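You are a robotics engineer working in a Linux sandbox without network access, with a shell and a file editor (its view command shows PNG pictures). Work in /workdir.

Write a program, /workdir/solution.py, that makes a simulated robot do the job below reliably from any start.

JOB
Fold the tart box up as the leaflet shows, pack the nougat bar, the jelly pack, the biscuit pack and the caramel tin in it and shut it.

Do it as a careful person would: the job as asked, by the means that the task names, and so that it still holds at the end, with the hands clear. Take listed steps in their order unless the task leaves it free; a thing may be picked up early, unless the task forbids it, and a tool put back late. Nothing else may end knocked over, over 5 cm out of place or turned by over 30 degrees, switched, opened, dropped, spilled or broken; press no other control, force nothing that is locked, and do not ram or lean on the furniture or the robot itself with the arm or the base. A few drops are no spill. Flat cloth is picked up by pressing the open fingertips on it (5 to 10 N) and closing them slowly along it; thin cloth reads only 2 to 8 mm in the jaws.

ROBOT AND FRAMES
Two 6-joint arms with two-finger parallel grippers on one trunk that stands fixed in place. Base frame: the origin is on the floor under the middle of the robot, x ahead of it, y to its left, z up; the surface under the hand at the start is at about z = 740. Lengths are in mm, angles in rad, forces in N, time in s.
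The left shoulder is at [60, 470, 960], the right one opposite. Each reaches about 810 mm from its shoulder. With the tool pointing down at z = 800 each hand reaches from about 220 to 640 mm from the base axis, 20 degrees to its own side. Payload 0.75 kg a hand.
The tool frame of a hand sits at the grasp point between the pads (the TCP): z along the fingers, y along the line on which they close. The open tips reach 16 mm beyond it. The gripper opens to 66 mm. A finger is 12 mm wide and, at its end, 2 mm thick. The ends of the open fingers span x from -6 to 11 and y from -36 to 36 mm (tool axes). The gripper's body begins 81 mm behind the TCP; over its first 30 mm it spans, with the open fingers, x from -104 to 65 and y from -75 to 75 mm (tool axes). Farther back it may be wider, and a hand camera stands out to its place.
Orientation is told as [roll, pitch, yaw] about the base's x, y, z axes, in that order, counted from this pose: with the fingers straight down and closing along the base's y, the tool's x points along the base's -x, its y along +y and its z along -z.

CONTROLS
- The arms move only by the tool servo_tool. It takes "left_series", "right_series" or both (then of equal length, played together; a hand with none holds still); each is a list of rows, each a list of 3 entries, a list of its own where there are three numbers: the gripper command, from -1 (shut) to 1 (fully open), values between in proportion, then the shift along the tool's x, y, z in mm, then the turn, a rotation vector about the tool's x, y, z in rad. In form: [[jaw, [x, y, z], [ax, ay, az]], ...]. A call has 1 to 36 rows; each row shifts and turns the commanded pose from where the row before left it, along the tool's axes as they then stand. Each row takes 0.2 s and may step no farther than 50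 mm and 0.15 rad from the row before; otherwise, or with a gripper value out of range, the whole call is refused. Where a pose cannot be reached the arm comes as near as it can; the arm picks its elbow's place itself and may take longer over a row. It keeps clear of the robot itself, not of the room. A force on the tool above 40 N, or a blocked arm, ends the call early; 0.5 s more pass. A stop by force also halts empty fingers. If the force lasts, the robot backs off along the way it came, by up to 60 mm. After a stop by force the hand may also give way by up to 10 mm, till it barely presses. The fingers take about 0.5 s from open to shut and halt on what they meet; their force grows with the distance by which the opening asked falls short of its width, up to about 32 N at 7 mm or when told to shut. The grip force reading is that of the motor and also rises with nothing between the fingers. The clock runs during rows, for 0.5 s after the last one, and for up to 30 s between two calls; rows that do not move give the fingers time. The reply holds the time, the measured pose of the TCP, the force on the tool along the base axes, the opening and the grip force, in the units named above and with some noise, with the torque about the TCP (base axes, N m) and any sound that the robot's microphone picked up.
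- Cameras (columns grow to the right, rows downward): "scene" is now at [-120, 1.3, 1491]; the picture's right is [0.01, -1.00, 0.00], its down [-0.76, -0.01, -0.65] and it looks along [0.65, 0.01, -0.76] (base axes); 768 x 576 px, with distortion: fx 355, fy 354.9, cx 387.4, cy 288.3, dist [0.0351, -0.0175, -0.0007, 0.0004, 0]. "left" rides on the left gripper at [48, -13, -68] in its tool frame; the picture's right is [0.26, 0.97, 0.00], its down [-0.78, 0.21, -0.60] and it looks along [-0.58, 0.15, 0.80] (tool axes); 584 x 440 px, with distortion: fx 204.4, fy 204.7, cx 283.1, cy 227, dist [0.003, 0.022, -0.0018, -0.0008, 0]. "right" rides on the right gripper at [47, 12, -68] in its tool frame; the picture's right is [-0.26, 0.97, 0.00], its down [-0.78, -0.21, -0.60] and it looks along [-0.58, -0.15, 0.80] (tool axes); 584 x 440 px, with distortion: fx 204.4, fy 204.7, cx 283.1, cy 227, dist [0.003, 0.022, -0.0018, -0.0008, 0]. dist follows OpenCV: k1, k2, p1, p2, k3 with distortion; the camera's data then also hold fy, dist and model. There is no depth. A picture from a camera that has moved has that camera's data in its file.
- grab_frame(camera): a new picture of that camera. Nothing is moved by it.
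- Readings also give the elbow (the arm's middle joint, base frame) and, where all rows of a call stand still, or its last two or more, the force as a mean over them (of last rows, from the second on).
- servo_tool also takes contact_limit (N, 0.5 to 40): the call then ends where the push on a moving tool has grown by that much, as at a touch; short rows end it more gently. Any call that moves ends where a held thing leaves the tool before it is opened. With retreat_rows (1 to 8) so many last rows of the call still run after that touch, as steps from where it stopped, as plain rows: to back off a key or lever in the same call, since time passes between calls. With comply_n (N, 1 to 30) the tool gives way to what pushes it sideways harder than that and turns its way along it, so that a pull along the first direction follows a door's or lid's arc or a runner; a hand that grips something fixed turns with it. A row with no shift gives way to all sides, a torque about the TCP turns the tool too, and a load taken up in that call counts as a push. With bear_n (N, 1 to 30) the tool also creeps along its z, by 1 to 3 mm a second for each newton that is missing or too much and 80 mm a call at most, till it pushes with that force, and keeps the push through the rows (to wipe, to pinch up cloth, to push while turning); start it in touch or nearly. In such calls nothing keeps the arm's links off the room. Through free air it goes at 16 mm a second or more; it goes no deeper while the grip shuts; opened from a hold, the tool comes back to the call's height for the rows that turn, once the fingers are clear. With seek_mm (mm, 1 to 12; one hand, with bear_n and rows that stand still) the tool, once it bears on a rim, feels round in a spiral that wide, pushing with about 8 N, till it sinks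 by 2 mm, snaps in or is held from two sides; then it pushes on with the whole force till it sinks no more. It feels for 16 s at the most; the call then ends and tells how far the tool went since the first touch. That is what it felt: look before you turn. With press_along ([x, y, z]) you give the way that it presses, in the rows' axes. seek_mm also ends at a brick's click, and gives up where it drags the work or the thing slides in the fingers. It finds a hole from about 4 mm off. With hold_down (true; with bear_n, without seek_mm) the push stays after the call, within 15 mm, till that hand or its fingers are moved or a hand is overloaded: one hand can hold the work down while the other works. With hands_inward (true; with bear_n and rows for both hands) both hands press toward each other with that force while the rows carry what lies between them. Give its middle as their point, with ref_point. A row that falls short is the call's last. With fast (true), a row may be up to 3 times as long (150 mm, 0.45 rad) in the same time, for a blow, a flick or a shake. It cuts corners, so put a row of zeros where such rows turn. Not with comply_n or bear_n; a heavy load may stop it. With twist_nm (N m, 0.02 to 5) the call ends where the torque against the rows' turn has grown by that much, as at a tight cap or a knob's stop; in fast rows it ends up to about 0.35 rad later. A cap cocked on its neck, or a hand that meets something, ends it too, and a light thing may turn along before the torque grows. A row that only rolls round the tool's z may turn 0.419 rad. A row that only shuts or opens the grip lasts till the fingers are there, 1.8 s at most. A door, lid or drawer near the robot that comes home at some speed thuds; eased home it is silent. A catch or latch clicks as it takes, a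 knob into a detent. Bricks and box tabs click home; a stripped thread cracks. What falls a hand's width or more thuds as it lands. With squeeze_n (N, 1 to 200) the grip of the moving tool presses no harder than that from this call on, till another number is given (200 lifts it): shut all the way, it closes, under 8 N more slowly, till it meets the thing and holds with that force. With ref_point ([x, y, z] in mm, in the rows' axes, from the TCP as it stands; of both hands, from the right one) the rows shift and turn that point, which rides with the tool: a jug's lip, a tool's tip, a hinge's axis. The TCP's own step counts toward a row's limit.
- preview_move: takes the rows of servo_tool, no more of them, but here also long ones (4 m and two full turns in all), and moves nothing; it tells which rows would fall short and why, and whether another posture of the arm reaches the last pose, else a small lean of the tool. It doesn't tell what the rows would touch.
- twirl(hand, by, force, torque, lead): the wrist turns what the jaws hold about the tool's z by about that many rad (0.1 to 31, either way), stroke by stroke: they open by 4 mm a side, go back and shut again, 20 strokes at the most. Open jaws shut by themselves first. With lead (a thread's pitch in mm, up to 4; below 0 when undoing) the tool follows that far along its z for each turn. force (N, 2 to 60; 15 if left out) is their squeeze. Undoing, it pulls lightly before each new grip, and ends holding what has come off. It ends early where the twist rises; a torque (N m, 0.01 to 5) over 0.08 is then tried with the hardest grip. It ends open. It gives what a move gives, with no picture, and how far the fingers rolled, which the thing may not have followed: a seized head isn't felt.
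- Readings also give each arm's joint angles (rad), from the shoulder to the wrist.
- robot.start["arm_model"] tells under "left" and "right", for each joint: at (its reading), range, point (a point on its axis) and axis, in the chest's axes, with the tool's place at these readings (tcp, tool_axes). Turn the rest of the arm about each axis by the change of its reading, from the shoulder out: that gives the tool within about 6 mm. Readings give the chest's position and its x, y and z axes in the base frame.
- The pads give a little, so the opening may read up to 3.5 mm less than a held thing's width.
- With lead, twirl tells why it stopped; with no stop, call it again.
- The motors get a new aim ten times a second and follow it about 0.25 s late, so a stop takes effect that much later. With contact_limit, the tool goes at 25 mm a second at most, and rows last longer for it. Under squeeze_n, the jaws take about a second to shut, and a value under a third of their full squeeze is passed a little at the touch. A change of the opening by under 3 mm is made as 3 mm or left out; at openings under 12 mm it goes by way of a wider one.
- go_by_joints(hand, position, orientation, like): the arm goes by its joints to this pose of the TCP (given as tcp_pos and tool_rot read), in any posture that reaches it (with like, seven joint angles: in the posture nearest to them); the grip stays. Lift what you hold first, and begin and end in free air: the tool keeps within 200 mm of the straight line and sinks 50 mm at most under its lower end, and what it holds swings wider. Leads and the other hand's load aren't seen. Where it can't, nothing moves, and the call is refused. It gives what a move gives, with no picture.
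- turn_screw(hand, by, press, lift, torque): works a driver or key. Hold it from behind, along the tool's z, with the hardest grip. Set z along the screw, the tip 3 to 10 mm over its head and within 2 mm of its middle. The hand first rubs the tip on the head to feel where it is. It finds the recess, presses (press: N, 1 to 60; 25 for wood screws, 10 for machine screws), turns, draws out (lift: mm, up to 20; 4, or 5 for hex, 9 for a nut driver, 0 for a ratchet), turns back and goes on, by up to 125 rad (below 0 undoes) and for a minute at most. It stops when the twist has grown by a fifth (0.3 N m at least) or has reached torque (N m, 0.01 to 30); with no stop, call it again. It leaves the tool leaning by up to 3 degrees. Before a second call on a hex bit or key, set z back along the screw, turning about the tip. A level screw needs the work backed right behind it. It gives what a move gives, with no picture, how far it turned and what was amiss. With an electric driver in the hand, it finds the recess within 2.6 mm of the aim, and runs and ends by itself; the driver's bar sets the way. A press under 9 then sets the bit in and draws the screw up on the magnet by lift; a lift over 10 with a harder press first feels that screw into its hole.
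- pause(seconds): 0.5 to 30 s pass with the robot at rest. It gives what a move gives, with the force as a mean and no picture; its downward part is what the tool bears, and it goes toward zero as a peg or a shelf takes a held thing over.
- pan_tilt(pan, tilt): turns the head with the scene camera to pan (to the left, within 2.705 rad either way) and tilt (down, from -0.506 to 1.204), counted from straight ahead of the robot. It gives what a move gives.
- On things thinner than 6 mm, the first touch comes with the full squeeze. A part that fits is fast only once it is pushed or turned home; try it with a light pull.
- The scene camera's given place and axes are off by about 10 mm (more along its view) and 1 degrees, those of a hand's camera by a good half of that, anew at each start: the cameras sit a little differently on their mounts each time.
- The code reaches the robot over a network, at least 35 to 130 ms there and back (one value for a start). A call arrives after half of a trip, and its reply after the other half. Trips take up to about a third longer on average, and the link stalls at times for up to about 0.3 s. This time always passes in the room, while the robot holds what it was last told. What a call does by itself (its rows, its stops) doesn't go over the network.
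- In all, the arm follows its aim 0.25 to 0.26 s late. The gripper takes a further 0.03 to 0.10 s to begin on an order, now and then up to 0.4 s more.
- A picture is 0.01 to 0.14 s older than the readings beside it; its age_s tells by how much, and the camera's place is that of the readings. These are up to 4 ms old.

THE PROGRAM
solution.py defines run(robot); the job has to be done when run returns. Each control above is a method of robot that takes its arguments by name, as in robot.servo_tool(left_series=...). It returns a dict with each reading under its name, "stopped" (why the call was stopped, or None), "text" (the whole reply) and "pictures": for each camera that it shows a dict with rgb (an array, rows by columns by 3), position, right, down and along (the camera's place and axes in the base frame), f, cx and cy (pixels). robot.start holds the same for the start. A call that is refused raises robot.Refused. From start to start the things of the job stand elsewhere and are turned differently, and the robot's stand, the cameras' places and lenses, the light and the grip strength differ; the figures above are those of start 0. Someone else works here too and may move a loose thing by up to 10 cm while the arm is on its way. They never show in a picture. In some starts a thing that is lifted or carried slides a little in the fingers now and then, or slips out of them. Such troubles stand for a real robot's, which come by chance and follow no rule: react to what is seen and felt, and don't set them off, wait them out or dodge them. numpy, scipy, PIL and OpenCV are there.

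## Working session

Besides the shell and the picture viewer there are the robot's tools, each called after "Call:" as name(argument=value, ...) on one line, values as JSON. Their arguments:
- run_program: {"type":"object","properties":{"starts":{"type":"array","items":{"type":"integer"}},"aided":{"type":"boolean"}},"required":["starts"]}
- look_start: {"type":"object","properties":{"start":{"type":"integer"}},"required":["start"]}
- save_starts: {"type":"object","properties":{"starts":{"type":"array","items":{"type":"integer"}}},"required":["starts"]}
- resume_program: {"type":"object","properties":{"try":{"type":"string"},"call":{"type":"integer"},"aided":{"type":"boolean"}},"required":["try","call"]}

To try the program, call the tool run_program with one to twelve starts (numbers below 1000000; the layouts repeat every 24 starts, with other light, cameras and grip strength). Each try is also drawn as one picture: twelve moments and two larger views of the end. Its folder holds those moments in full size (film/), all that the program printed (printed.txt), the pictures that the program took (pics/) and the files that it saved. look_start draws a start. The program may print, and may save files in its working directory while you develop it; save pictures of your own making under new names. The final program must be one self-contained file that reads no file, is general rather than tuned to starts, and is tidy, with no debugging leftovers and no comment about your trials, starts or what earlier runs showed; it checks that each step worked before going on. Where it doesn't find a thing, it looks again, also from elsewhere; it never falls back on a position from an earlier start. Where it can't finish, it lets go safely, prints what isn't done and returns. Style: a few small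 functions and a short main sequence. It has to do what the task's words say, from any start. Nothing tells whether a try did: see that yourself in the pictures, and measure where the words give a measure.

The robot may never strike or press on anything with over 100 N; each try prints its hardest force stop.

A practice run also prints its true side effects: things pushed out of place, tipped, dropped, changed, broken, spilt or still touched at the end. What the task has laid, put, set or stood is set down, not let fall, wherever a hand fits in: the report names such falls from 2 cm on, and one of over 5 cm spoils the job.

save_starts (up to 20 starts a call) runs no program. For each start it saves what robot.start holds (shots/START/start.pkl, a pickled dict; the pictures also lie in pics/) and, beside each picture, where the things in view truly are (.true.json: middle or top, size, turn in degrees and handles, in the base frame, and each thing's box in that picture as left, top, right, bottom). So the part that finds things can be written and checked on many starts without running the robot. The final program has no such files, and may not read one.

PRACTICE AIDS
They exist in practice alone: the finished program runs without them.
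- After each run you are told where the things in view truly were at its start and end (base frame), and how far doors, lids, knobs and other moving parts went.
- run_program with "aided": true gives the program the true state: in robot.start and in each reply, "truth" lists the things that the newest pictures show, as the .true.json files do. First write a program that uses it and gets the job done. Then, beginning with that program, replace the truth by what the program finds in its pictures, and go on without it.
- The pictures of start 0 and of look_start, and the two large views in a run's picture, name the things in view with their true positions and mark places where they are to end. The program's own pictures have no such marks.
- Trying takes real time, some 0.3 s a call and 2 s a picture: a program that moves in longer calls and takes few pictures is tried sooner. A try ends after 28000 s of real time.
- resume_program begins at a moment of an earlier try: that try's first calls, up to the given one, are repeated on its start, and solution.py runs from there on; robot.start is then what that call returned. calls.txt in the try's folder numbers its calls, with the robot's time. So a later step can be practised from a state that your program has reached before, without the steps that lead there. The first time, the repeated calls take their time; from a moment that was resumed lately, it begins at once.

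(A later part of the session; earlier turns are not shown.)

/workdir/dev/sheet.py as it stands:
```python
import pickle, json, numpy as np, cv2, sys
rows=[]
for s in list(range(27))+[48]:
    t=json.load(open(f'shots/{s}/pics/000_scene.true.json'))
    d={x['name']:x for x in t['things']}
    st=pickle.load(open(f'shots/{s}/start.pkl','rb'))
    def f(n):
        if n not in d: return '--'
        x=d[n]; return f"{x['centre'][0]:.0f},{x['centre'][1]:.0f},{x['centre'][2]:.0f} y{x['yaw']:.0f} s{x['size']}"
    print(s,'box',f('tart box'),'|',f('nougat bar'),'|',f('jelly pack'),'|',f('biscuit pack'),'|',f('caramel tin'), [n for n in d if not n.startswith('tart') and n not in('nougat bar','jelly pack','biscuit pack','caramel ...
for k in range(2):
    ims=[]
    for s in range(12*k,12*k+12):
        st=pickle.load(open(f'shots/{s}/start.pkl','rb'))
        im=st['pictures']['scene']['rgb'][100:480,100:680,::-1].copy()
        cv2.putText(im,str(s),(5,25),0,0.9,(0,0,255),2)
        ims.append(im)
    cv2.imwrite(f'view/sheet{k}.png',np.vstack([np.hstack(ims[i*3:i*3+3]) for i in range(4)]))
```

View /workdir/view/sheet0.png

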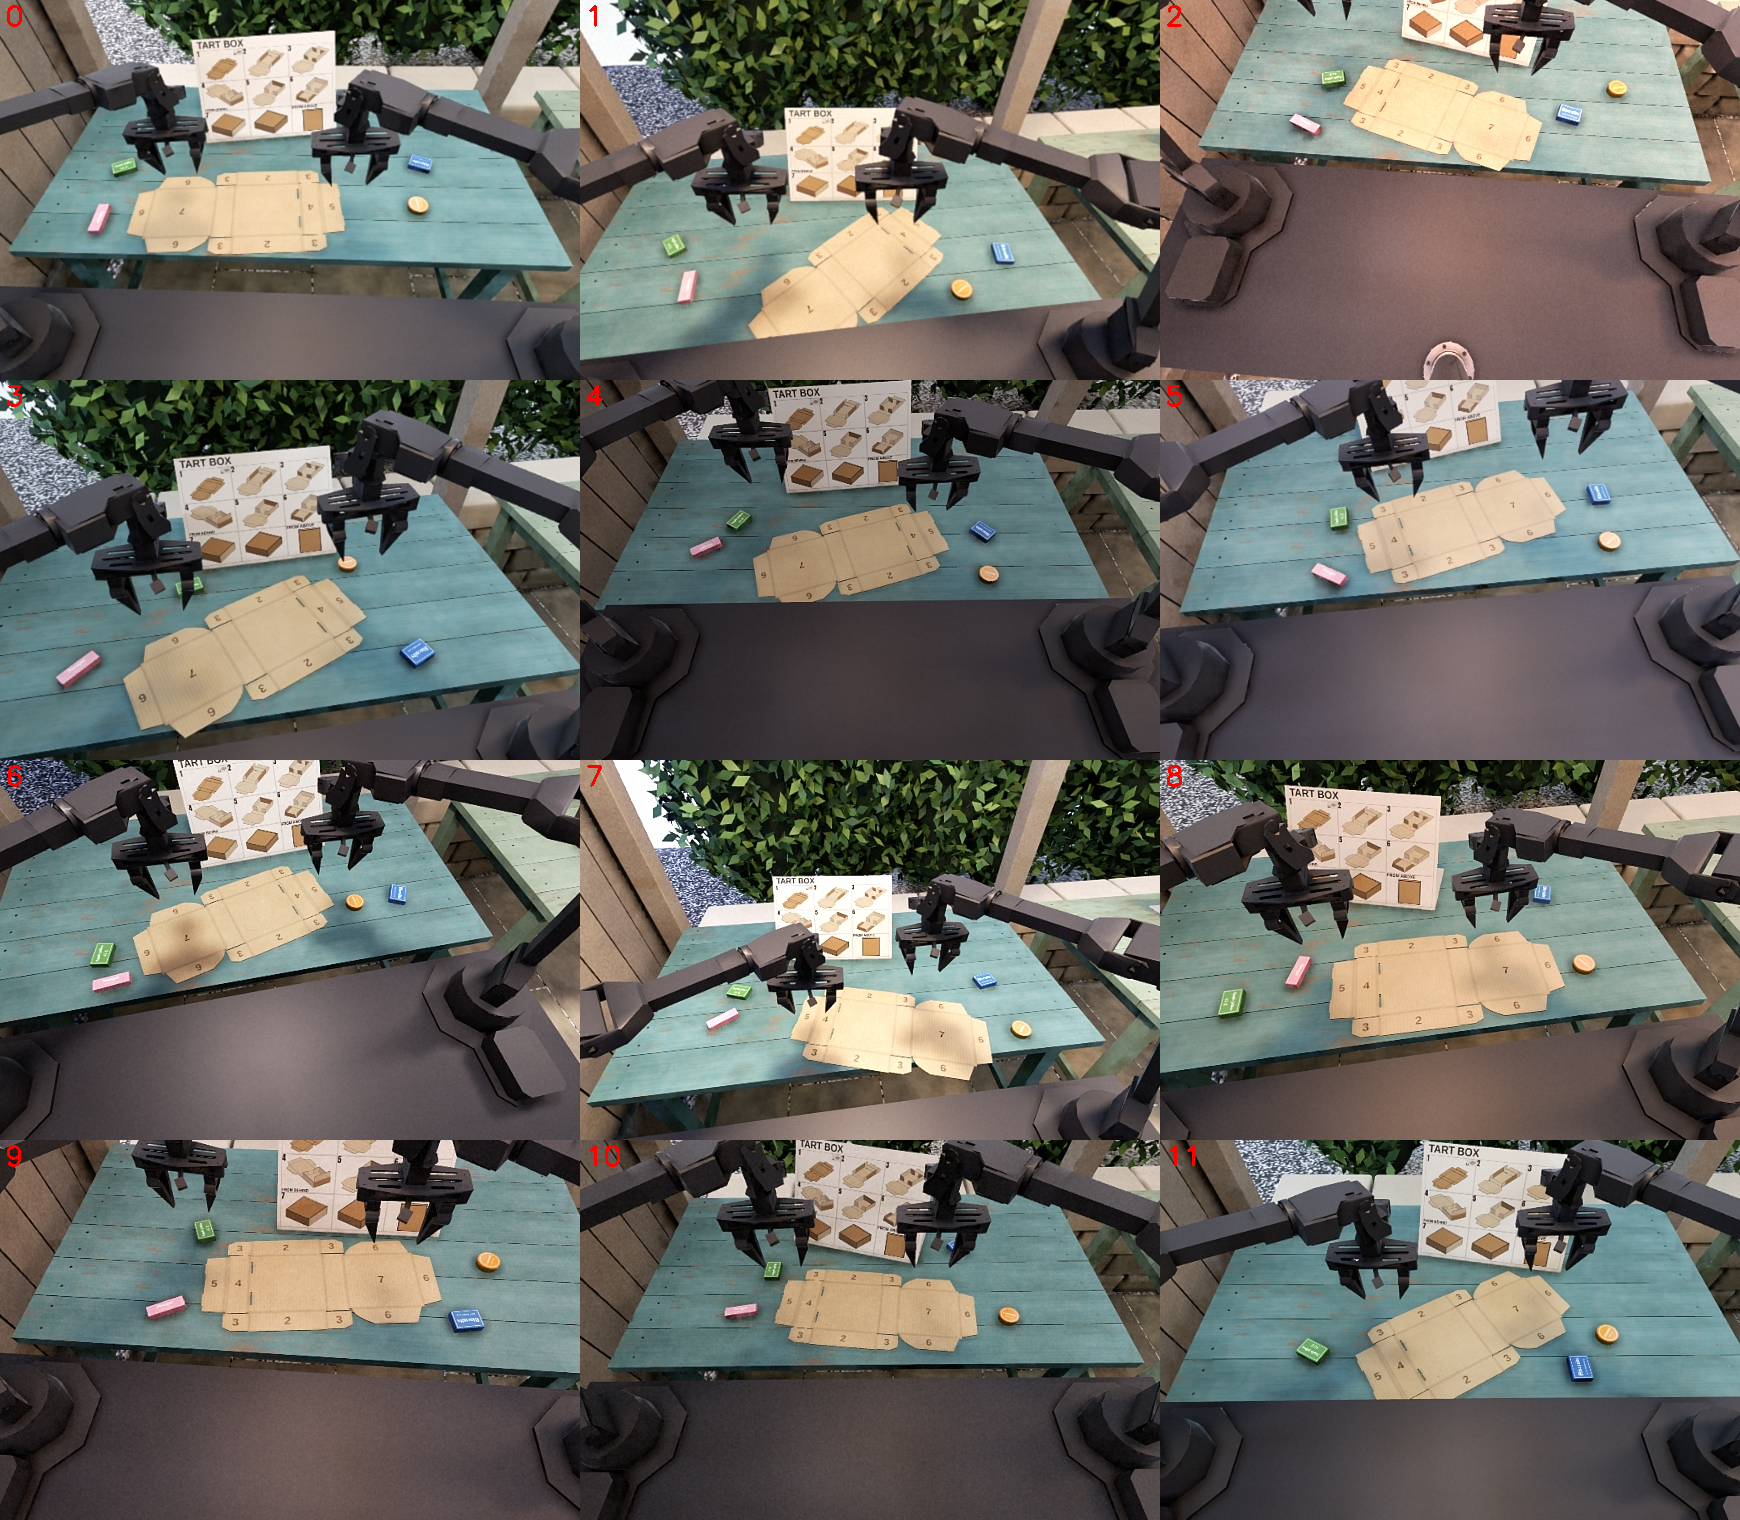

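View /workdir/view/sheet1.png

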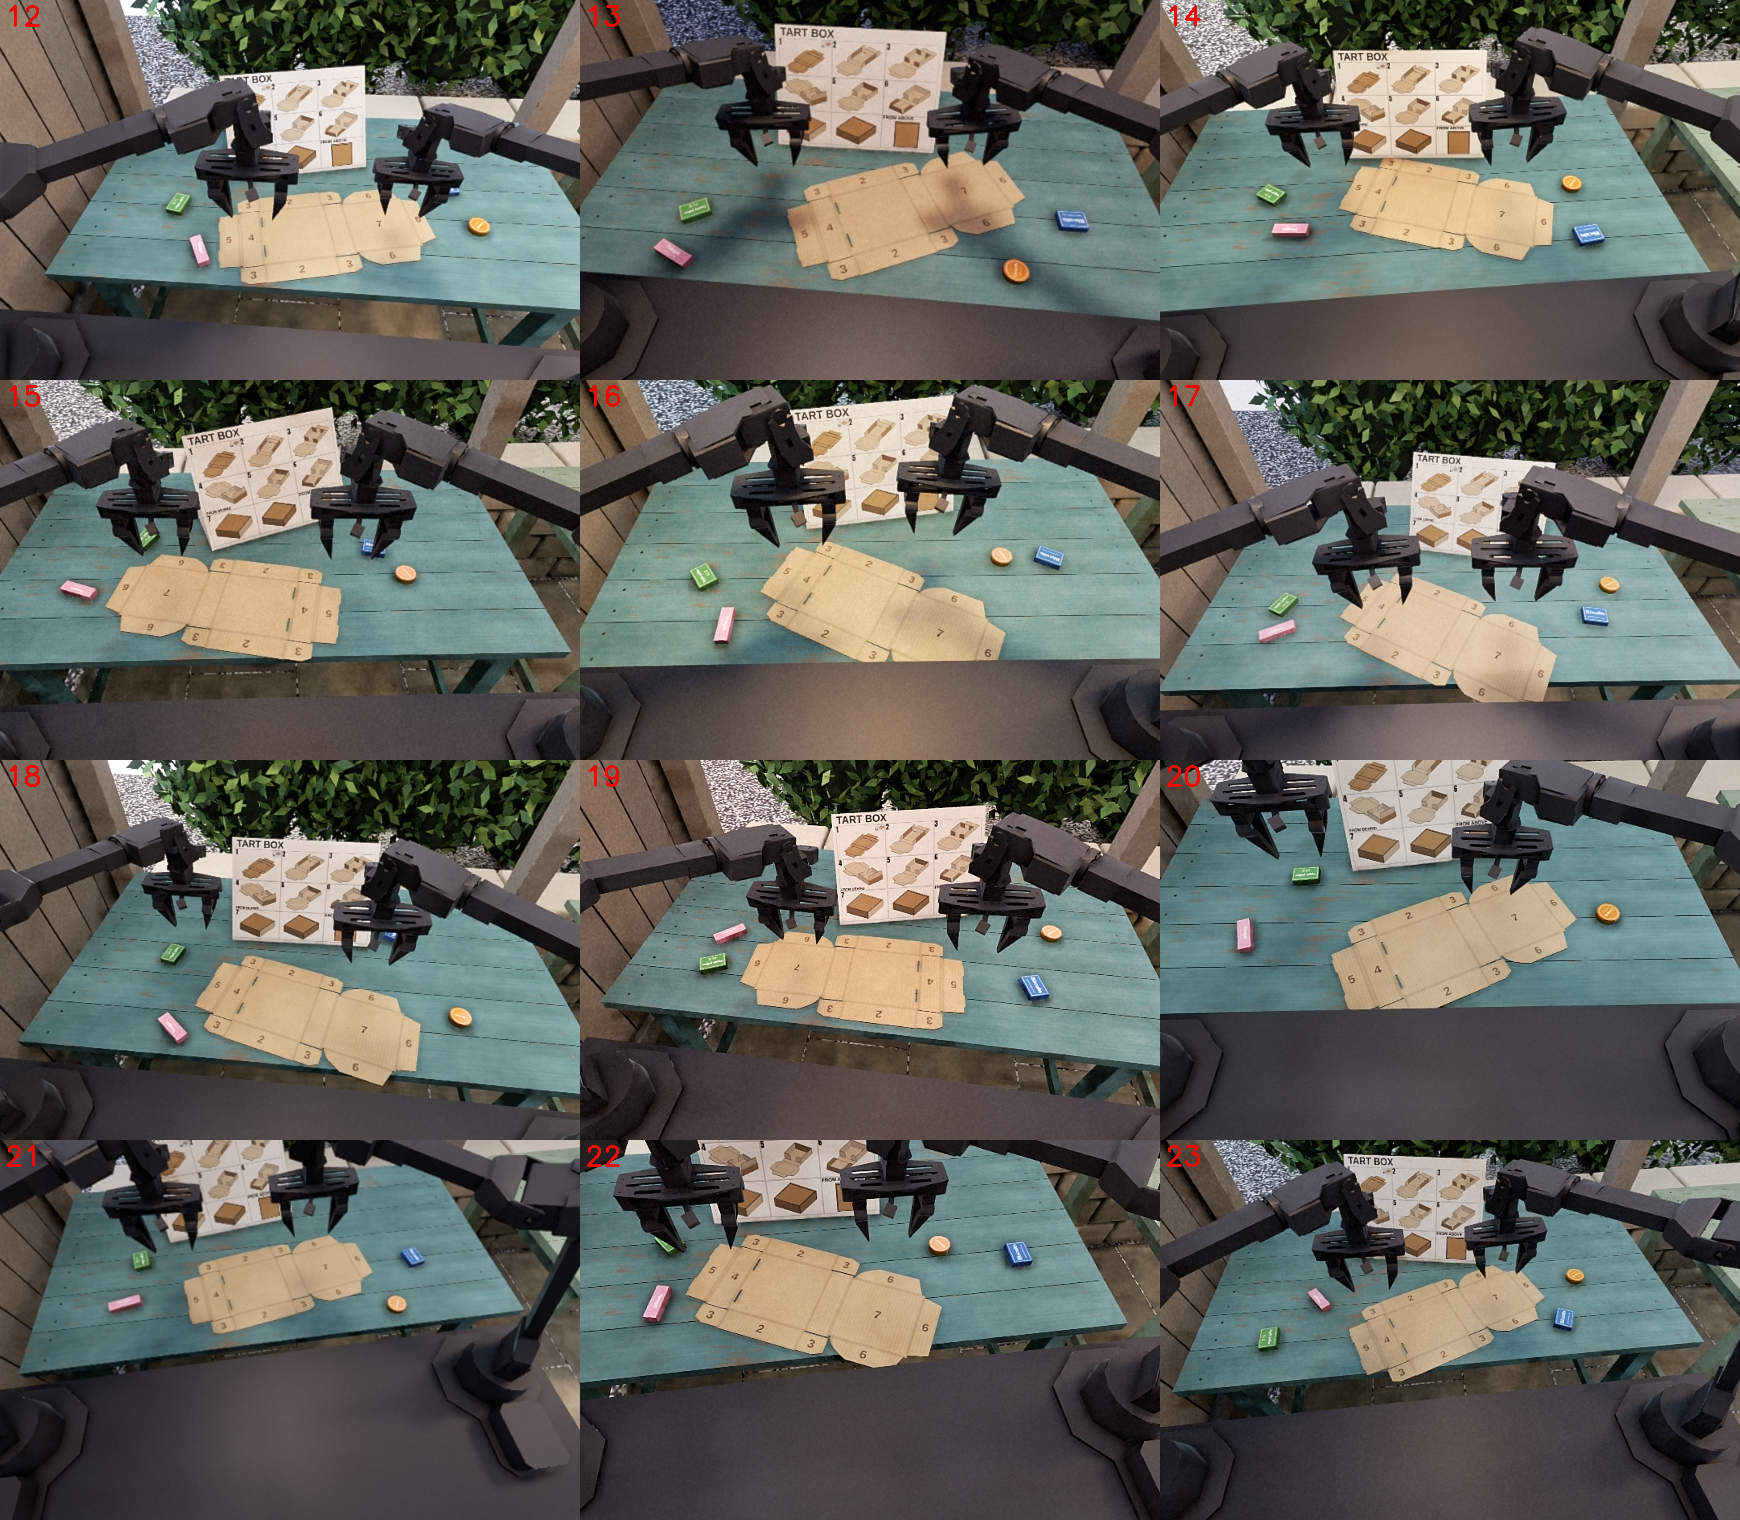

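```bash
cd /workdir; cat > solution.py <<'E'
import numpy as np, os, sys
from scipy.spatial.transform import Rotation as Rot
R0=np.diag([-1.,1,-1])
def rot(rpy): return Rot.from_euler('xyz',rpy).as_matrix()@R0
def rows_to(p0,Ra,p1,Rb,jaw,step=40,turn=0.12):
    rv=Rot.from_matrix(Ra.T@Rb).as_rotvec()
    n=int(max(1,np.ceil(np.linalg.norm(p1-p0)/step),np.ceil(np.linalg.norm(rv)/turn)))
    out=[];R=Ra
    for i in range(n):
        out.append([jaw,(R.T@(p1-p0)/n).tolist(),(rv/n).tolist()])
        R=R@Rot.from_rotvec(rv/n).as_matrix()
    return out
def run(robot):
    print(os.getcwd(), os.path.exists('/workdir/dev/sheet.py'), [m for m in dir(robot) if not m.startswith('_')])
    s=robot.start
    print(s['truth'])
    p=np.array(s['left_tcp_pos']);R=rot(s['left_tool_rot'])
    cmd=(p,R)
    for tgt,rpy in [((560,100,960),(0,-0.5,0)),((620,100,930),(0,-0.6,0)),((620,160,930),(0,-0.6,0)),((620,40,930),(0,-0.6,0)),((620,40,860),(0,-0.6,0)),((620,160,860),(0,-0.6,0))]:
        tgt=np.array(tgt,float);Rt=rot(rpy)
        rows=rows_to(*cmd,tgt,Rt,1.0)
        print(robot.preview_move(left_series=rows))
        r=robot.servo_tool(left_series=rows)
        cmd=(tgt,Rt)
        print(r['text'],list(r.keys()),list(r['pictures'].keys()))
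        r=robot.grab_frame(camera='left')
        print(list(r.keys()))
    print(r['text'])
    print(r['truth'])
E
```

```text
(no output)
```

Call:
run_program(starts=[0], aided=true)

```text
start 0: the program ran to its end; ended at 8 s after 18 calls; force stops 0; side effects: none; picture: runs/004_start0/film.png
truly, at the start (base frame, mm): tart box middle [458.0, 90.0, 741.0], turned 4.0 degrees; nougat bar middle [407.0, 524.0, 749.0], turned -177.0 degrees; tart box inside top [458.0, 92.0, 743.0], turned 4.0 degrees; jelly pack middle [594.0, 523.0, 749.0], turned -63.0 degrees; biscuit pack middle [632.0, -351.0, 749.0], turned 68.0 degrees; caramel tin middle [473.0, -312.0, 749.0], turned 2.0 degrees; tart box left back ear middle [339.0, 199.0, 741.0], turned to 0.0 degrees (shut 90.0, open 0.0); tart box left lid wing middle [341.0, 315.0, 741.0], turned to 0.0 degrees (shut 90.0, open 0.0); tart box back wall middle [450.0, 207.0, 741.0], turned to -0.0 degrees (shut 90.0, open 0.0); tart box lid middle [443.0, 319.0, 741.0], turned to 0.0 degrees (shut 90.0, open 0.0); tart box left front ear middle [354.0, -35.0, 741.0], turned to -0.0 degrees (shut 90.0, open 0.0); tart box inner wall middle [470.0, -84.0, 741.0], turned to 0.0 degrees (shut 90.0, open 0.0); tart box wall top middle [468.0, -56.0, 741.0], turned to -0.0 degrees (shut 90.0, open 0.0); tart box front wall middle [466.0, -27.0, 741.0], turned to -0.0 degrees (shut 90.0, open 0.0); tart box left side middle [346.0, 82.0, 741.0], turned to 0.0 degrees (shut 90.0, open 0.0); tart box lid flap middle [435.0, 426.0, 741.0], turned to 0.0 degrees (shut 90.0, open 0.0)
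truly, at the end (base frame, mm): tart box middle [458.0, 90.0, 741.0], turned 4.0 degrees; nougat bar middle [407.0, 524.0, 749.0], turned -177.0 degrees; tart box inside top [458.0, 92.0, 743.0], turned 4.0 degrees; jelly pack middle [594.0, 523.0, 749.0], turned -63.0 degrees; biscuit pack middle [632.0, -351.0, 749.0], turned 68.0 degrees; caramel tin middle [473.0, -312.0, 749.0], turned 2.0 degrees; tart box right back ear middle [562.0, 214.0, 741.0], turned to 0.0 degrees (shut 90.0, open 0.0); tart box right side middle [570.0, 98.0, 741.0], turned to 0.0 degrees (shut 90.0, open 0.0); tart box right lid wing middle [544.0, 329.0, 741.0], turned to 0.0 degrees (shut 90.0, open 0.0); tart box back wall middle [450.0, 207.0, 741.0], turned to -0.0 degrees (shut 90.0, open 0.0); tart box lid middle [443.0, 319.0, 741.0], turned to 0.0 degrees (shut 90.0, open 0.0); leaflet middle [841.0, 109.0, 873.0], turned -81.0 degrees; tart box right front ear middle [578.0, -20.0, 741.0], turned to -0.0 degrees (shut 90.0, open 0.0); tart box left front ear middle [354.0, -35.0, 741.0], turned to -0.0 degrees (shut 90.0, open 0.0); tart box inner wall middle [470.0, -84.0, 741.0], turned to 0.0 degrees (shut 90.0, open 0.0); tart box wall top middle [468.0, -56.0, 741.0], turned to -0.0 degrees (shut 90.0, open 0.0)
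truly, parts that move: tart box left back ear turns from 90 (shut) to 0 (open) degrees: 0 at the start, 0 to 0 on the way, 0 at the end; tart box left lid wing turns from 90 (shut) to 0 (open) degrees: 0 at the start, 0 to 0 on the way, 0 at the end; tart box back wall turns from 90 (shut) to 0 (open) degrees: -0 at the start, -0 to -0 on the way, -0 at the end; tart box lid turns from 90 (shut) to 0 (open) degrees: 0 at the start, 0 to 0 on the way, 0 at the end; tart box left front ear turns from 90 (shut) to 0 (open) degrees: -0 at the start, -0 to -0 on the way, -0 at the end; tart box inner wall turns from 90 (shut) to 0 (open) degrees: 0 at the start, 0 to 0 on the way, 0 at the end; tart box wall top turns from 90 (shut) to 0 (open) degrees: -0 at the start, -0 to -0 on the way, -0 at the end; tart box front wall turns from 90 (shut) to 0 (open) degrees: -0 at the start, -0 to -0 on the way, -0 at the end
top_z': [740.0, 758.0]}, {'name': 'tart box inside', 'top': [458.0, 92.0, 743.0], 'size': [146.0, 146.0], 'yaw': 4.0}, {'name': 'jelly pack', 'centre': [594.0, 523.0, 749.0], 'size': [65.0, 45.0, 18.0], 'yaw': -63.0, 'tilt': 0, 'foot_top_z': [740.0, 758.0]}, {'name': 'biscuit pack', 'centre': [632.0, -351.0, 749.0], 'size': [62.0, 48.0, 18.0], 'yaw': 68.0, 'tilt': 0, 'foot_top_z': [740.0, 758.0]}, {'name': 'caramel tin', 'centre': [473.0, -312.0, 749.0], 'size': [51.0, 51.0, 18.0], 'yaw': 2.0, 'tilt': 0, 'foot_top_z': [740.0, 758.0]}, {'name': 'tart box right back ear', 'centre': [562.0, 214.0, 741.0], 'handles': [[556.0, 236.0, 741.0]], 'moves': 'turns', 'axis': [1.0, 0.07, 0.0], 'pivot': [565.0, 186.0, 741.0], 'now': 0.0, 'shut_open': [90.0, 0.0]}, {'name': 'tart box right side', 'centre': [570.0, 98.0, 741.0], 'moves': 'turns', 'axis': [0.07, -1.0, 0.0], 'pivot':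 [544.0, 96.0, 741.0], 'now': 0.0, 'shut_open': [90.0, 0.0]}, {'name': 'tart box right lid wing', 'centre': [544.0, 329.0, 741.0], 'handles': [[558.0, 342.0, 741.0]], 'moves': 'turns', 'axis': [0.07, -1.0, 0.0], 'pivot': [524.0, 324.0, 741.0], 'now': 0.0, 'shut_open': [90.0, 0.0]}, {'name': 'tart box back wall', 'centre': [450.0, 207.0, 741.0], 'moves': 'turns', 'axis': [1.0, 0.07, 0.0], 'pivot': [452.0, 181.0, 741.0], 'now': -0.0, 'shut_open': [90.0, 0.0]}, {'name': 'tart box lid', 'centre': [443.0, 319.0, 741.0], 'moves': 'turns', 'axis': [1.0, 0.07, 0.0], 'pivot': [449.0, 232.0, 741.0], 'now': 0.0, 'shut_open': [90.0, 0.0]}, {'name': 'leaflet', 'centre': [841.0, 109.0, 873.0], 'size': [420.0, 193.0, 265.0], 'yaw': -81.0, 'tilt': 0, 'foot_top_z': [740.0, 1005.0]}, {'name': 'tart box right front ear', 'centre': [578.0, -20.0, 741.0], 'handles': [[575.0, -43.0, 741.0]], 'moves': 'turns', 'axis': [-1.0, -0.07, 0.0], 'pivot': [577.0, 10.0, 741.0], 'now': -0.0, 'shut_open': [90.0, 0.0]}, {'name': 'tart box left front ear', 'centre': [354.0, -35.0, 741.0], 'handles': [[366.0, -57.0, 741.0]], 'moves': 'turns', 'axis': [-1.0, -0.07, 0.0], 'pivot': [352.0, -6.0, 741.0], 'now': -0.0, 'shut_open': [90.0, 0.0]}, {'name': 'tart box inner wall', 'centre': [470.0, -84.0, 741.0], 'handles': [[471.0, -101.0, 741.0]], 'moves': 'turns', 'axis': [-1.0, -0.07, 0.0], 'pivot': [468.0, -59.0, 741.0], 'now': 0.0, 'shut_open': [90.0, 0.0]}, {'name': 'tart box wall top', 'centre': [468.0, -56.0, 741.0], 'moves': 'turns', 'axis': [-1.0, -0.07, 0.0], 'pivot': [468.0, -52.0, 741.0], 'now': -0.0, 'shut_open': [90.0, 0.0]}]
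```

```bash
cd /workdir; ls -R runs/004_start0 | head -70; cat runs/004_start0/calls.txt | cut -c1-300; cut -c1-600 runs/004_start0/printed.txt | head -90
```

```text
runs/004_start0:
calls.txt
film
film.png
pics
printed.txt
solution.py

runs/004_start0/film:
00_0s.png
01_0s.png
02_0s.png
03_5s.png
04_5s.png
05_5s.png
06_5s.png
07_5s.png
08_5s.png
09_8s.png
10_8s.png
11_8s.png

runs/004_start0/pics:
000_left.json
000_left.png
000_right.json
000_right.png
000_scene.json
000_scene.png
003_left.json
003_left.png
006_left.json
006_left.png
009_left.json
009_left.png
013_left.json
013_left.png
016_left.json
016_left.png
019_left.json
019_left.png
1 0.1 s preview_move
2 2.0 s servo_tool
3 2.1 s grab_frame
4 2.1 s preview_move
5 3.1 s servo_tool
6 3.1 s grab_frame
7 3.2 s preview_move
8 4.1 s servo_tool
9 4.2 s grab_frame
10 4.2 s preview_move
11 5.2 s servo_tool
12 5.3 s grab_frame
13 5.3 s preview_move
14 6.3 s servo_tool
15 6.4 s grab_frame
16 6.4 s preview_move
17 7.6 s servo_tool
18 7.6 s grab_frame
/workdir/runs/004_start0 True ['Refused', 'start']
[{'name': 'tart box', 'centre': [458.0, 90.0, 741.0], 'size': [173.0, 183.0, 3.0], 'yaw': 4.0, 'tilt': 0, 'foot_top_z': [740.0, 743.0]}, {'name': 'nougat bar', 'centre': [407.0, 524.0, 749.0], 'size': [85.0, 28.0, 18.0], 'yaw': -177.0, 'tilt': 0, 'foot_top_z': [740.0, 758.0]}, {'name': 'tart box inside', 'top': [458.0, 92.0, 743.0], 'size': [146.0, 146.0], 'yaw': 4.0}, {'name': 'jelly pack', 'centre': [594.0, 523.0, 749.0], 'size': [65.0, 45.0, 18.0], 'yaw': -63.0, 'tilt': 0, 'foot_top_z': [740.0, 758.0]}, {'name': 'biscuit pack', 'centre': [632.0, -351.0, 749.0], 'size': [62.0, 48.0, 18.0], '
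{'stopped': None, 'text': 'every row is in reach', 'every row is in reach': '', 'truth': [{'name': 'tart box', 'centre': [458.0, 90.0, 741.0], 'size': [173.0, 183.0, 3.0], 'yaw': 4.0, 'tilt': 0, 'foot_top_z': [740.0, 743.0]}, {'name': 'nougat bar', 'centre': [407.0, 524.0, 749.0], 'size': [85.0, 28.0, 18.0], 'yaw': -177.0, 'tilt': 0, 'foot_top_z': [740.0, 758.0]}, {'name': 'tart box inside', 'top': [458.0, 92.0, 743.0], 'size': [146.0, 146.0], 'yaw': 4.0}, {'name': 'jelly pack', 'centre': [594.0, 523.0, 749.0], 'size': [65.0, 45.0, 18.0], 'yaw': -63.0, 'tilt': 0, 'foot_top_z': [740.0, 758.0]},
time_s: 2.0
left_tcp_pos: [561.0, 100.0, 959.4]
left_tool_rot: [-0.002, -0.496, 0.0]
left_wrist_force: [-12.6, 12.4, -2.7]
left_ft_torque: [-0.18, -0.08, -0.05]
left_grip_width: 66.0
left_grasp_force: 0.0
left_joint angles: [0.738, 0.756, 0.0, 0.822, -0.347, 1.204, 0.803]
left_elbow: [244.1, 301.9, 1137.0]
right_tcp_pos: [342.2, -91.3, 998.5]
right_tool_rot: [-0.011, 0.005, 0.0]
right_wrist_force: [1.1, 0.7, 0.9]
right_ft_torque: [-0.06, 0.09, 0.0]
right_grip_width: 66.0
right_grasp_force: 0.1
right_joint angles: [0.932, 0.412, 0.0, 1.203, -0.002, 1.539, 0.93]
right_elbow: [163.9, -330.1, 1211.0]
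left joints allow a turn about the tool's z of: [3.84, -2.094]
chest position: [0.1, 0.0, 960.0]
chest axes: [[1.0, 0.0, 0.0], [0.0, 1.0, 0.0], [0.0, 0.0, 1.0]]
head pan, tilt: [0.016, 0.867] ['stopped', 'text', 'time_s', 'left_tcp_pos', 'left_tool_rot', 'left_wrist_force', 'left_ft_torque', 'left_grip_width', 'left_grasp_force', 'left_joint angles', 'left_elbow', 'right_tcp_pos', 'right_tool_rot', 'right_wrist_force', 'right_ft_torque', 'right_grip_width', 'right_grasp_force', 'right_joint angles', 'right_elbow', "left joints allow a turn about the tool's z of", 'chest position', 'chest axes', 'head pan, tilt', 'truth', 'pictures'] []
['stopped', 'text', 'taken', 'truth', 'pictures']
{'stopped': None, 'text': 'every row is in reach', 'every row is in reach': '', 'truth': [{'name': 'tart box', 'centre': [458.0, 90.0, 741.0], 'size': [173.0, 183.0, 3.0], 'yaw': 4.0, 'tilt': 0, 'foot_top_z': [740.0, 743.0]}, {'name': 'nougat bar', 'centre': [407.0, 524.0, 749.0], 'size': [85.0, 28.0, 18.0], 'yaw': -177.0, 'tilt': 0, 'foot_top_z': [740.0, 758.0]}, {'name': 'tart box inside', 'top': [458.0, 92.0, 743.0], 'size': [146.0, 146.0], 'yaw': 4.0}, {'name': 'jelly pack', 'centre': [594.0, 523.0, 749.0], 'size': [65.0, 45.0, 18.0], 'yaw': -63.0, 'tilt': 0, 'foot_top_z': [740.0, 758.0]},
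time_s: 3.1
left_tcp_pos: [619.9, 96.8, 930.5]
left_tool_rot: [0.002, -0.592, -0.007]
left_wrist_force: [-15.1, 13.8, -2.8]
left_ft_torque: [-0.13, -0.06, -0.05]
left_grip_width: 66.0
left_grasp_force: 0.0
left_joint angles: [0.693, 0.997, 0.0, 0.496, -0.391, 1.199, 0.745]
left_elbow: [279.0, 288.2, 1073.0]
right_tcp_pos: [342.1, -91.2, 998.4]
right_tool_rot: [-0.011, 0.005, 0.0]
right_wrist_force: [1.4, 0.7, 0.4]
right_ft_torque: [-0.02, 0.07, -0.01]
right_grip_width: 66.0
right_grasp_force: 0.0
right_joint angles: [0.932, 0.412, 0.0, 1.203, -0.002, 1.539, 0.93]
right_elbow: [163.9, -330.1, 1211.0]
left joints allow a turn about the tool's z of: [3.665, -2.269]
chest position: [0.1, 0.0, 960.0]
chest axes: [[1.0, 0.0, 0.0], [0.0, 1.0, 0.0], [0.0, 0.0, 1.0]]
head pan, tilt: [0.016, 0.867] ['stopped', 'text', 'time_s', 'left_tcp_pos', 'left_tool_rot', 'left_wrist_force', 'left_ft_torque', 'left_grip_width', 'left_grasp_force', 'left_joint angles', 'left_elbow', 'right_tcp_pos', 'right_tool_rot', 'right_wrist_force', 'right_ft_torque', 'right_grip_width', 'right_grasp_force', 'right_joint angles', 'right_elbow', "left joints allow a turn about the tool's z of", 'chest position', 'chest axes', 'head pan, tilt', 'truth', 'pictures'] []
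['stopped', 'text', 'taken', 'truth', 'pictures']
{'stopped': None, 'text': 'every row is in reach', 'every row is in reach': '', 'truth': [{'name': 'tart box', 'centre': [458.0, 90.0, 741.0], 'size': [173.0, 183.0, 3.0], 'yaw': 4.0, 'tilt': 0, 'foot_top_z': [740.0, 743.0]}, {'name': 'nougat bar', 'centre': [407.0, 524.0, 749.0], 'size': [85.0, 28.0, 18.0], 'yaw': -177.0, 'tilt': 0, 'foot_top_z': [740.0, 758.0]}, {'name': 'tart box inside', 'top': [458.0, 92.0, 743.0], 'size': [146.0, 146.0], 'yaw': 4.0}, {'name': 'jelly pack', 'centre': [594.0, 523.0, 749.0], 'size': [65.0, 45.0, 18.0], 'yaw': -63.0, 'tilt': 0, 'foot_top_z': [740.0, 758.0]},
time_s: 4.1
left_tcp_pos: [622.2, 156.1, 907.5]
left_tool_rot: [0.022, -0.567, -0.014]
left_wrist_force: [15.5, -10.2, -0.1]
left_ft_torque: [0.02, 0.16, 0.08]
left_grip_width: 66.0
left_grasp_force: 0.1
left_joint angles: [0.609, 0.81, 0.0, 0.922, -0.396, 0.976, 0.752]
left_elbow: [272.0, 321.9, 1124.2]
right_tcp_pos: [342.1, -91.2, 998.4]
right_tool_rot: [-0.011, 0.005, 0.0]
right_wrist_force: [0.3, 0.2, 0.0]
right_ft_torque: [-0.08, 0.08, 0.02]
right_grip_width: 66.0
right_grasp_force: 0.1
right_joint angles: [0.932, 0.412, 0.0, 1.203, -0.002, 1.539, 0.93]
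right_elbow: [163.9, -330.1, 1211.0]
left joints allow a turn about the tool's z of: [3.665, -2.269]
chest position: [0.1, 0.0, 960.0]
chest axes: [[1.0, 0.0, 0.0], [0.0, 1.0, 0.0], [0.0, 0.0, 1.0]]
head pan, tilt: [0.016, 0.867] ['stopped', 'text', 'time_s', 'left_tcp_pos', 'left_tool_rot', 'left_wrist_force', 'left_ft_torque', 'left_grip_width', 'left_grasp_force', 'left_joint angles', 'left_elbow', 'right_tcp_pos', 'right_tool_rot', 'right_wrist_force', 'right_ft_torque', 'right_grip_width', 'right_grasp_force', 'right_joint angles', 'right_elbow', "left joints allow a turn about the tool's z of", 'chest position', 'chest axes', 'head pan, tilt', 'truth', 'pictures'] []
['stopped', 'text', 'taken', 'truth', 'pictures']
{'stopped': None, 'text': 'left hand would fall short: row 2, 3 (row 2: the arm is stretched; short by 9.0 mm and 0.0 rad; no clear posture reaches the last pose from here; it does with the tool turned by [-0.297, -0.367, -0.209] rad about the base axes)', 'left hand would fall short': 'row 2, 3 (row 2: the arm is stretched; short by 9.0 mm and 0.0 rad; no clear posture reaches the last pose from here; it does with the tool turned by [-0.297, -0.367, -0.209] rad about the base axes)', 'truth': [{'name': 'tart box', 'centre': [458.0, 90.0, 741.0], 'size': [173.0, 183.0, 3.0], 'yaw': 4.0, 'tilt'
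time_s: 5.2
left_tcp_pos: [621.2, 87.5, 931.0]
left_tool_rot: [0.004, -0.598, 0.002]
left_wrist_force: [-6.6, 5.9, 0.4]
left_ft_torque: [0.0, -0.1, -0.03]
left_grip_width: 66.0
left_grasp_force: 0.0
left_joint angles: [0.707, 1.117, 0.0, 0.26, -0.393, 1.311, 0.723]
left_elbow: [285.0, 278.0, 1037.9]
left hand out of reach, approached as far as the arm can: row 2 (row 2: the arm is stretched; short by 8.0 mm and 0.0 rad)
right_tcp_pos: [342.0, -91.2, 998.4]
right_tool_rot: [-0.011, 0.004, 0.0]
right_wrist_force: [2.4, 0.5, -0.4]
right_ft_torque: [-0.03, 0.06, 0.02]
right_grip_width: 66.0
right_grasp_force: 0.0
right_joint angles: [0.932, 0.412, 0.0, 1.203, -0.002, 1.539, 0.93]
right_elbow: [163.9, -330.1, 1211.0]
```

```bash
cd /workdir; python3 -c "
import cv2,numpy as np
ims=[cv2.rotate(cv2.imread(f'runs/004_start0/pics/{k:03d}_left.png'),cv2.ROTATE_180) for k in (3,6,9,13,16,19)]
cv2.imwrite('view/a.png',np.vstack([np.hstack(ims[:3]),np.hstack(ims[3:])]))"
```

```text
(no output)
```

View /workdir/view/a.png

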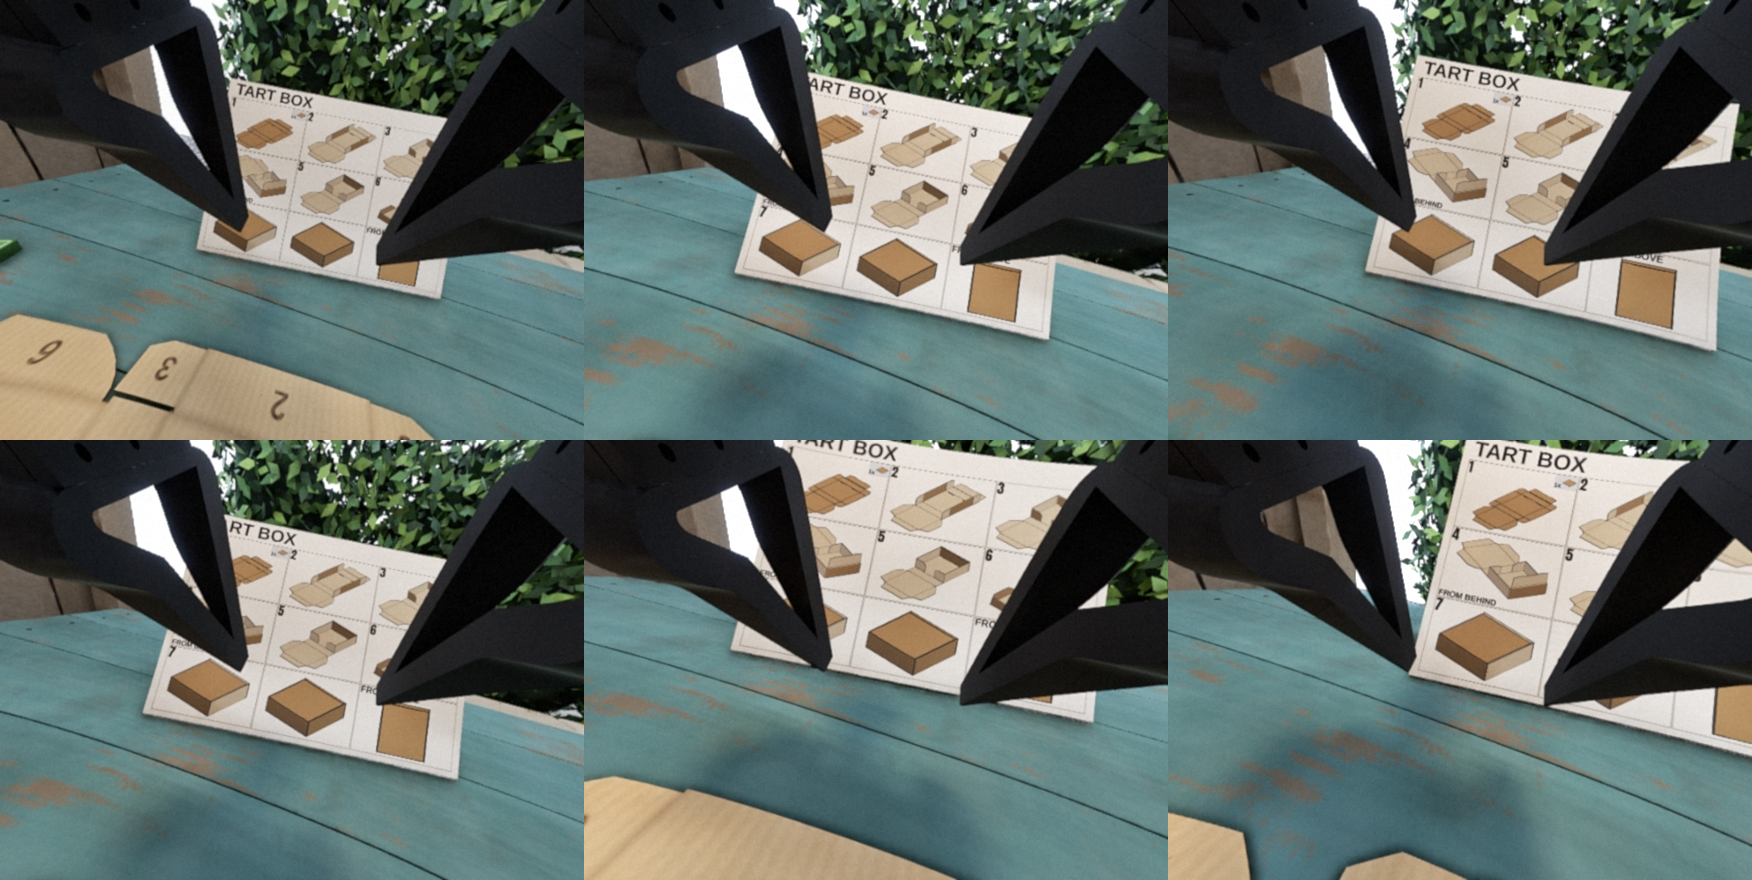

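View /workdir/runs/004_start0/film.png

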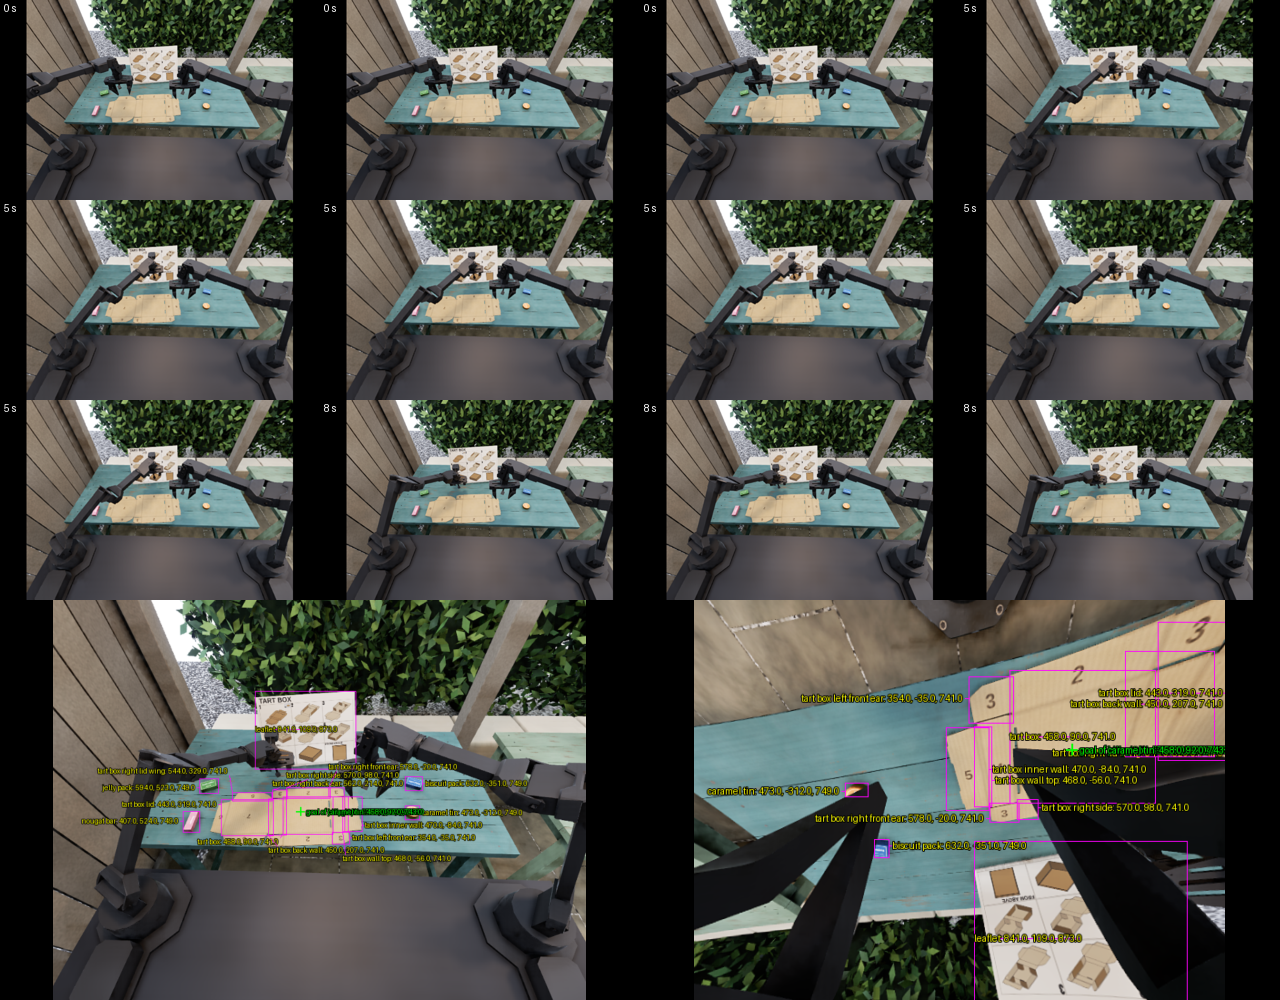

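```bash
cd /workdir; cat > dev/lib.py <<'E'
import numpy as np, cv2, pickle
from scipy.spatial.transform import Rotation as Rot
np.set_printoptions(precision=1,suppress=True,linewidth=200)
R0=np.diag([-1.,1,-1])
Z=np.array([0,0,1.])
def V(*a): return np.array(a,float)
def unit(v): v=np.asarray(v,float); return v/np.linalg.norm(v)
def rot(rpy): return Rot.from_euler('xyz',rpy).as_matrix()@R0
def rpy(R): return Rot.from_matrix(R@R0).as_euler('xyz')
def turn(axis,a): return Rot.from_rotvec(unit(axis)*a).as_matrix()
def frame(z,y):
    z=unit(z); y=np.asarray(y,float); y=unit(y-z*(y@z)); return np.column_stack([np.cross(y,z),y,z])
SH={'left':V(60,470,960),'right':V(60,-470,960)}
class Rig:
    def __init__(s,robot):
        s.robot=robot; s.last=robot.start; s.cmd={}; s.jaw={}; s.n=0; s.log=[]
        for h in('left','right'):
            s.cmd[h]=s.pose(h); s.jaw[h]=float(np.clip(s.last[h+'_grip_width']/33-1,-1,1))
    def pose(s,h): return V(*s.last[h+'_tcp_pos']),rot(s.last[h+'_tool_rot'])
    def rows(s,h,way,step=30,ang=0.12):
        p,R=s.cmd[h]; out=[]; jaw=s.jaw[h]
        for w in way:
            q,Q=np.asarray(w[0],float),w[1]
            if len(w)>2: jaw=w[2]
            rv=Rot.from_matrix(R.T@Q).as_rotvec()
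            n=int(max(1,np.ceil(np.linalg.norm(q-p)/step-1e-6),np.ceil(np.linalg.norm(rv)/ang-1e-6)))
            d=(q-p)/n
            for i in range(n):
                out.append([jaw,(R.T@d).tolist(),(rv/n).tolist()]); R=R@Rot.from_rotvec(rv/n).as_matrix()
            p,R=q,Q
        return out,(p,R),jaw
    def go(s,h,*way,step=30,ang=0.12,**kw):
        rows,end,jaw=s.rows(h,way,step,ang)
        for i in range(0,len(rows),36):
            r=s.robot.servo_tool(**{h+'_series':rows[i:i+36]},**kw); s.n+=1; s.last=r
            ex=[l for l in r['text'].split('\n') if not l.startswith(('time_s','left_','right_','chest','head pan')) and 'joints allow' not in l]
            if ex or r['stopped']: print('  !!',s.n,r['stopped'],ex)
            if r['stopped']: break
        s.cmd[h]=end; s.jaw[h]=jaw
        return r
    def show(s,h,tag=''):
        p,R=s.pose(h); q,Q=s.cmd[h]; r=s.last
        print(f'[{s.n}] {tag} {h} p',p,'p-cmd',p-q,'drot',np.degrees(Rot.from_matrix(R@Q.T).as_rotvec()),'F',V(*r[h+'_wrist_force']),'w',r[h+'_grip_width'],r[h+'_grasp_force'])
    def pic(s,cam):
        r=s.robot.grab_frame(camera=cam); s.n+=1
        s.truth={t['name']:t for t in r.get('truth',[])}
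        return r['pictures'][cam]
    def angles(s,tag=''):
        t={t['name']:t for t in s.last.get('truth',[])}
        b=t.get('tart box')
        print(f'[{s.n}] {tag}',(b['centre'],b['yaw'],b['tilt']) if b else None,{k[9:]:v['now'] for k,v in t.items() if 'now' in v and abs(v['now'])>0.5})
def lean(h,p,tilt,roll=0.):
    """tool leaning outward from its shoulder"""
    d=np.asarray(p,float)-SH[h]; d[2]=0; d=unit(d)
    R=frame(d*np.sin(tilt)-Z*np.cos(tilt),np.cross(Z,d))
    return R@turn(Z,roll)
E
cat > solution.py <<'E'
import sys; sys.path.insert(0,'/workdir/dev')
from lib import *
def run(robot):
    g=Rig(robot)
    t={t['name']:t for t in robot.start['truth']}
    g.go('right',(V(300,-400,1000),R0))
    g.go('left',(V(380,330,1000),R0))
    g.pic('scene'); print(g.truth)
    L=g.truth.get('leaflet')
    c=V(*L['centre']); a=np.radians(L['yaw']); u=V(np.cos(a),np.sin(a),0); n=np.cross(u,Z)
    if n[0]>0: n=-n
    if u[1]>0: u=-u
    # camera looks at the panels from 130 mm
    Rc=np.array([[0.26,0.97,0],[-0.78,0.21,-0.6],[-0.58,0.15,0.8]])
    for h,us in (('left',(-135,0)),('right',(135,))):
      for du in us:
        for dz in (945,870,800):
            pt=c+u*du+n*(96-(dz-740)*0.36); pt[2]=dz
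            R=frame(-n*0.95-Z*0.3+(u*0.3 if h=='left' else -u*0.3),-u)
            p=pt+n*75+Z*30+(-u*20 if h=='left' else u*20)
            g.go(h,(p,R)); g.show(h); g.pic(h)
      g.go(h,(V(380,330 if h=='left' else -330,1000),R0))
E
```

```text
(no output)
```

```bash
cd /workdir; python3 -c "
import json,glob
for s in range(24):
    for c in ('scene','left','right'):
        t=json.load(open(f'shots/{s}/pics/000_{c}.true.json'))
        for x in t['things']:
            if x['name']=='leaflet': print(s,c,x['centre'],x['yaw'],x['size'])
"
```

```text
(no output)
```

```bash
cd /workdir; cat >> dev/lib.py <<'E'
def KD(c): return np.array([[c['f'],0,c['cx']],[0,c.get('fy',c['f']),c['cy']],[0,0,1]]),np.array(c['dist'],float)
def CR(c): return np.column_stack([c['right'],c['down'],c['along']]).astype(float)
def project(c,P):
    K,D=KD(c); X=(np.asarray(P,float).reshape(-1,3)-np.asarray(c['position']))@CR(c)
    x=X[:,0]/X[:,2]; y=X[:,1]/X[:,2]; r2=x*x+y*y; k=1+D[0]*r2+D[1]*r2*r2
    u=K[0,0]*(x*k+2*D[2]*x*y+D[3]*(r2+2*x*x))+K[0,2]; v=K[1,1]*(y*k+D[2]*(r2+2*y*y)+2*D[3]*x*y)+K[1,2]
    u[(X[:,2]<1)|(r2>6)]=-1e4
    return np.column_stack([u,v])
def rays(c,uv):
    K,D=KD(c); n=cv2.undistortPoints(np.asarray(uv,float).reshape(-1,1,2),K,D).reshape(-1,2)
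    return np.column_stack([n,np.ones(len(n))])@CR(c).T
def onplane(c,uv,z):
    d=rays(c,uv); p=np.asarray(c['position'],float); return p+d*((z-p[2])/d[:,2])[:,None]
def ortho(c,x0,x1,y0,y1,z,s=1.):
    xs=np.arange(x1,x0,-s); ys=np.arange(y1,y0,-s); X,Y=np.meshgrid(xs,ys,indexing='ij')
    uv=project(c,np.stack([X,Y,np.full_like(X,z,dtype=float)],-1)).reshape(*X.shape,2).astype(np.float32)
    return cv2.remap(c['rgb'],uv[...,0],uv[...,1],cv2.INTER_CUBIC)
def loadpic(path):
    import json
    c=json.load(open(path.replace('.png','.json'))); c={k:(np.array(v) if isinstance(v,list) else v) for k,v in c.items()}
    c['rgb']=cv2.imread(path)[...,::-1].copy(); return c
E
python3 -c "
import sys; sys.path.insert(0,'dev')
from lib import *
ims=[]
for s in range(24):
    c=pickle.load(open(f'shots/{s}/start.pkl','rb'))['pictures']['scene']
    im=ortho(c,100,950,-700,700,741,4)[...,::-1].copy()
    for x in range(200,950,100): cv2.line(im,(0,(950-x)//4),(12,(950-x)//4),(0,0,255),1); cv2.putText(im,str(x),(12,(950-x)//4+3),0,0.3,(255,255,255))
    cv2.putText(im,str(s),(300,25),0,0.8,(0,0,255),2); ims.append(im)
cv2.imwrite('view/a.png',np.vstack([np.hstack(ims[i*4:i*4+4]) for i in range(6)]))"
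```

```text
(no output)
```

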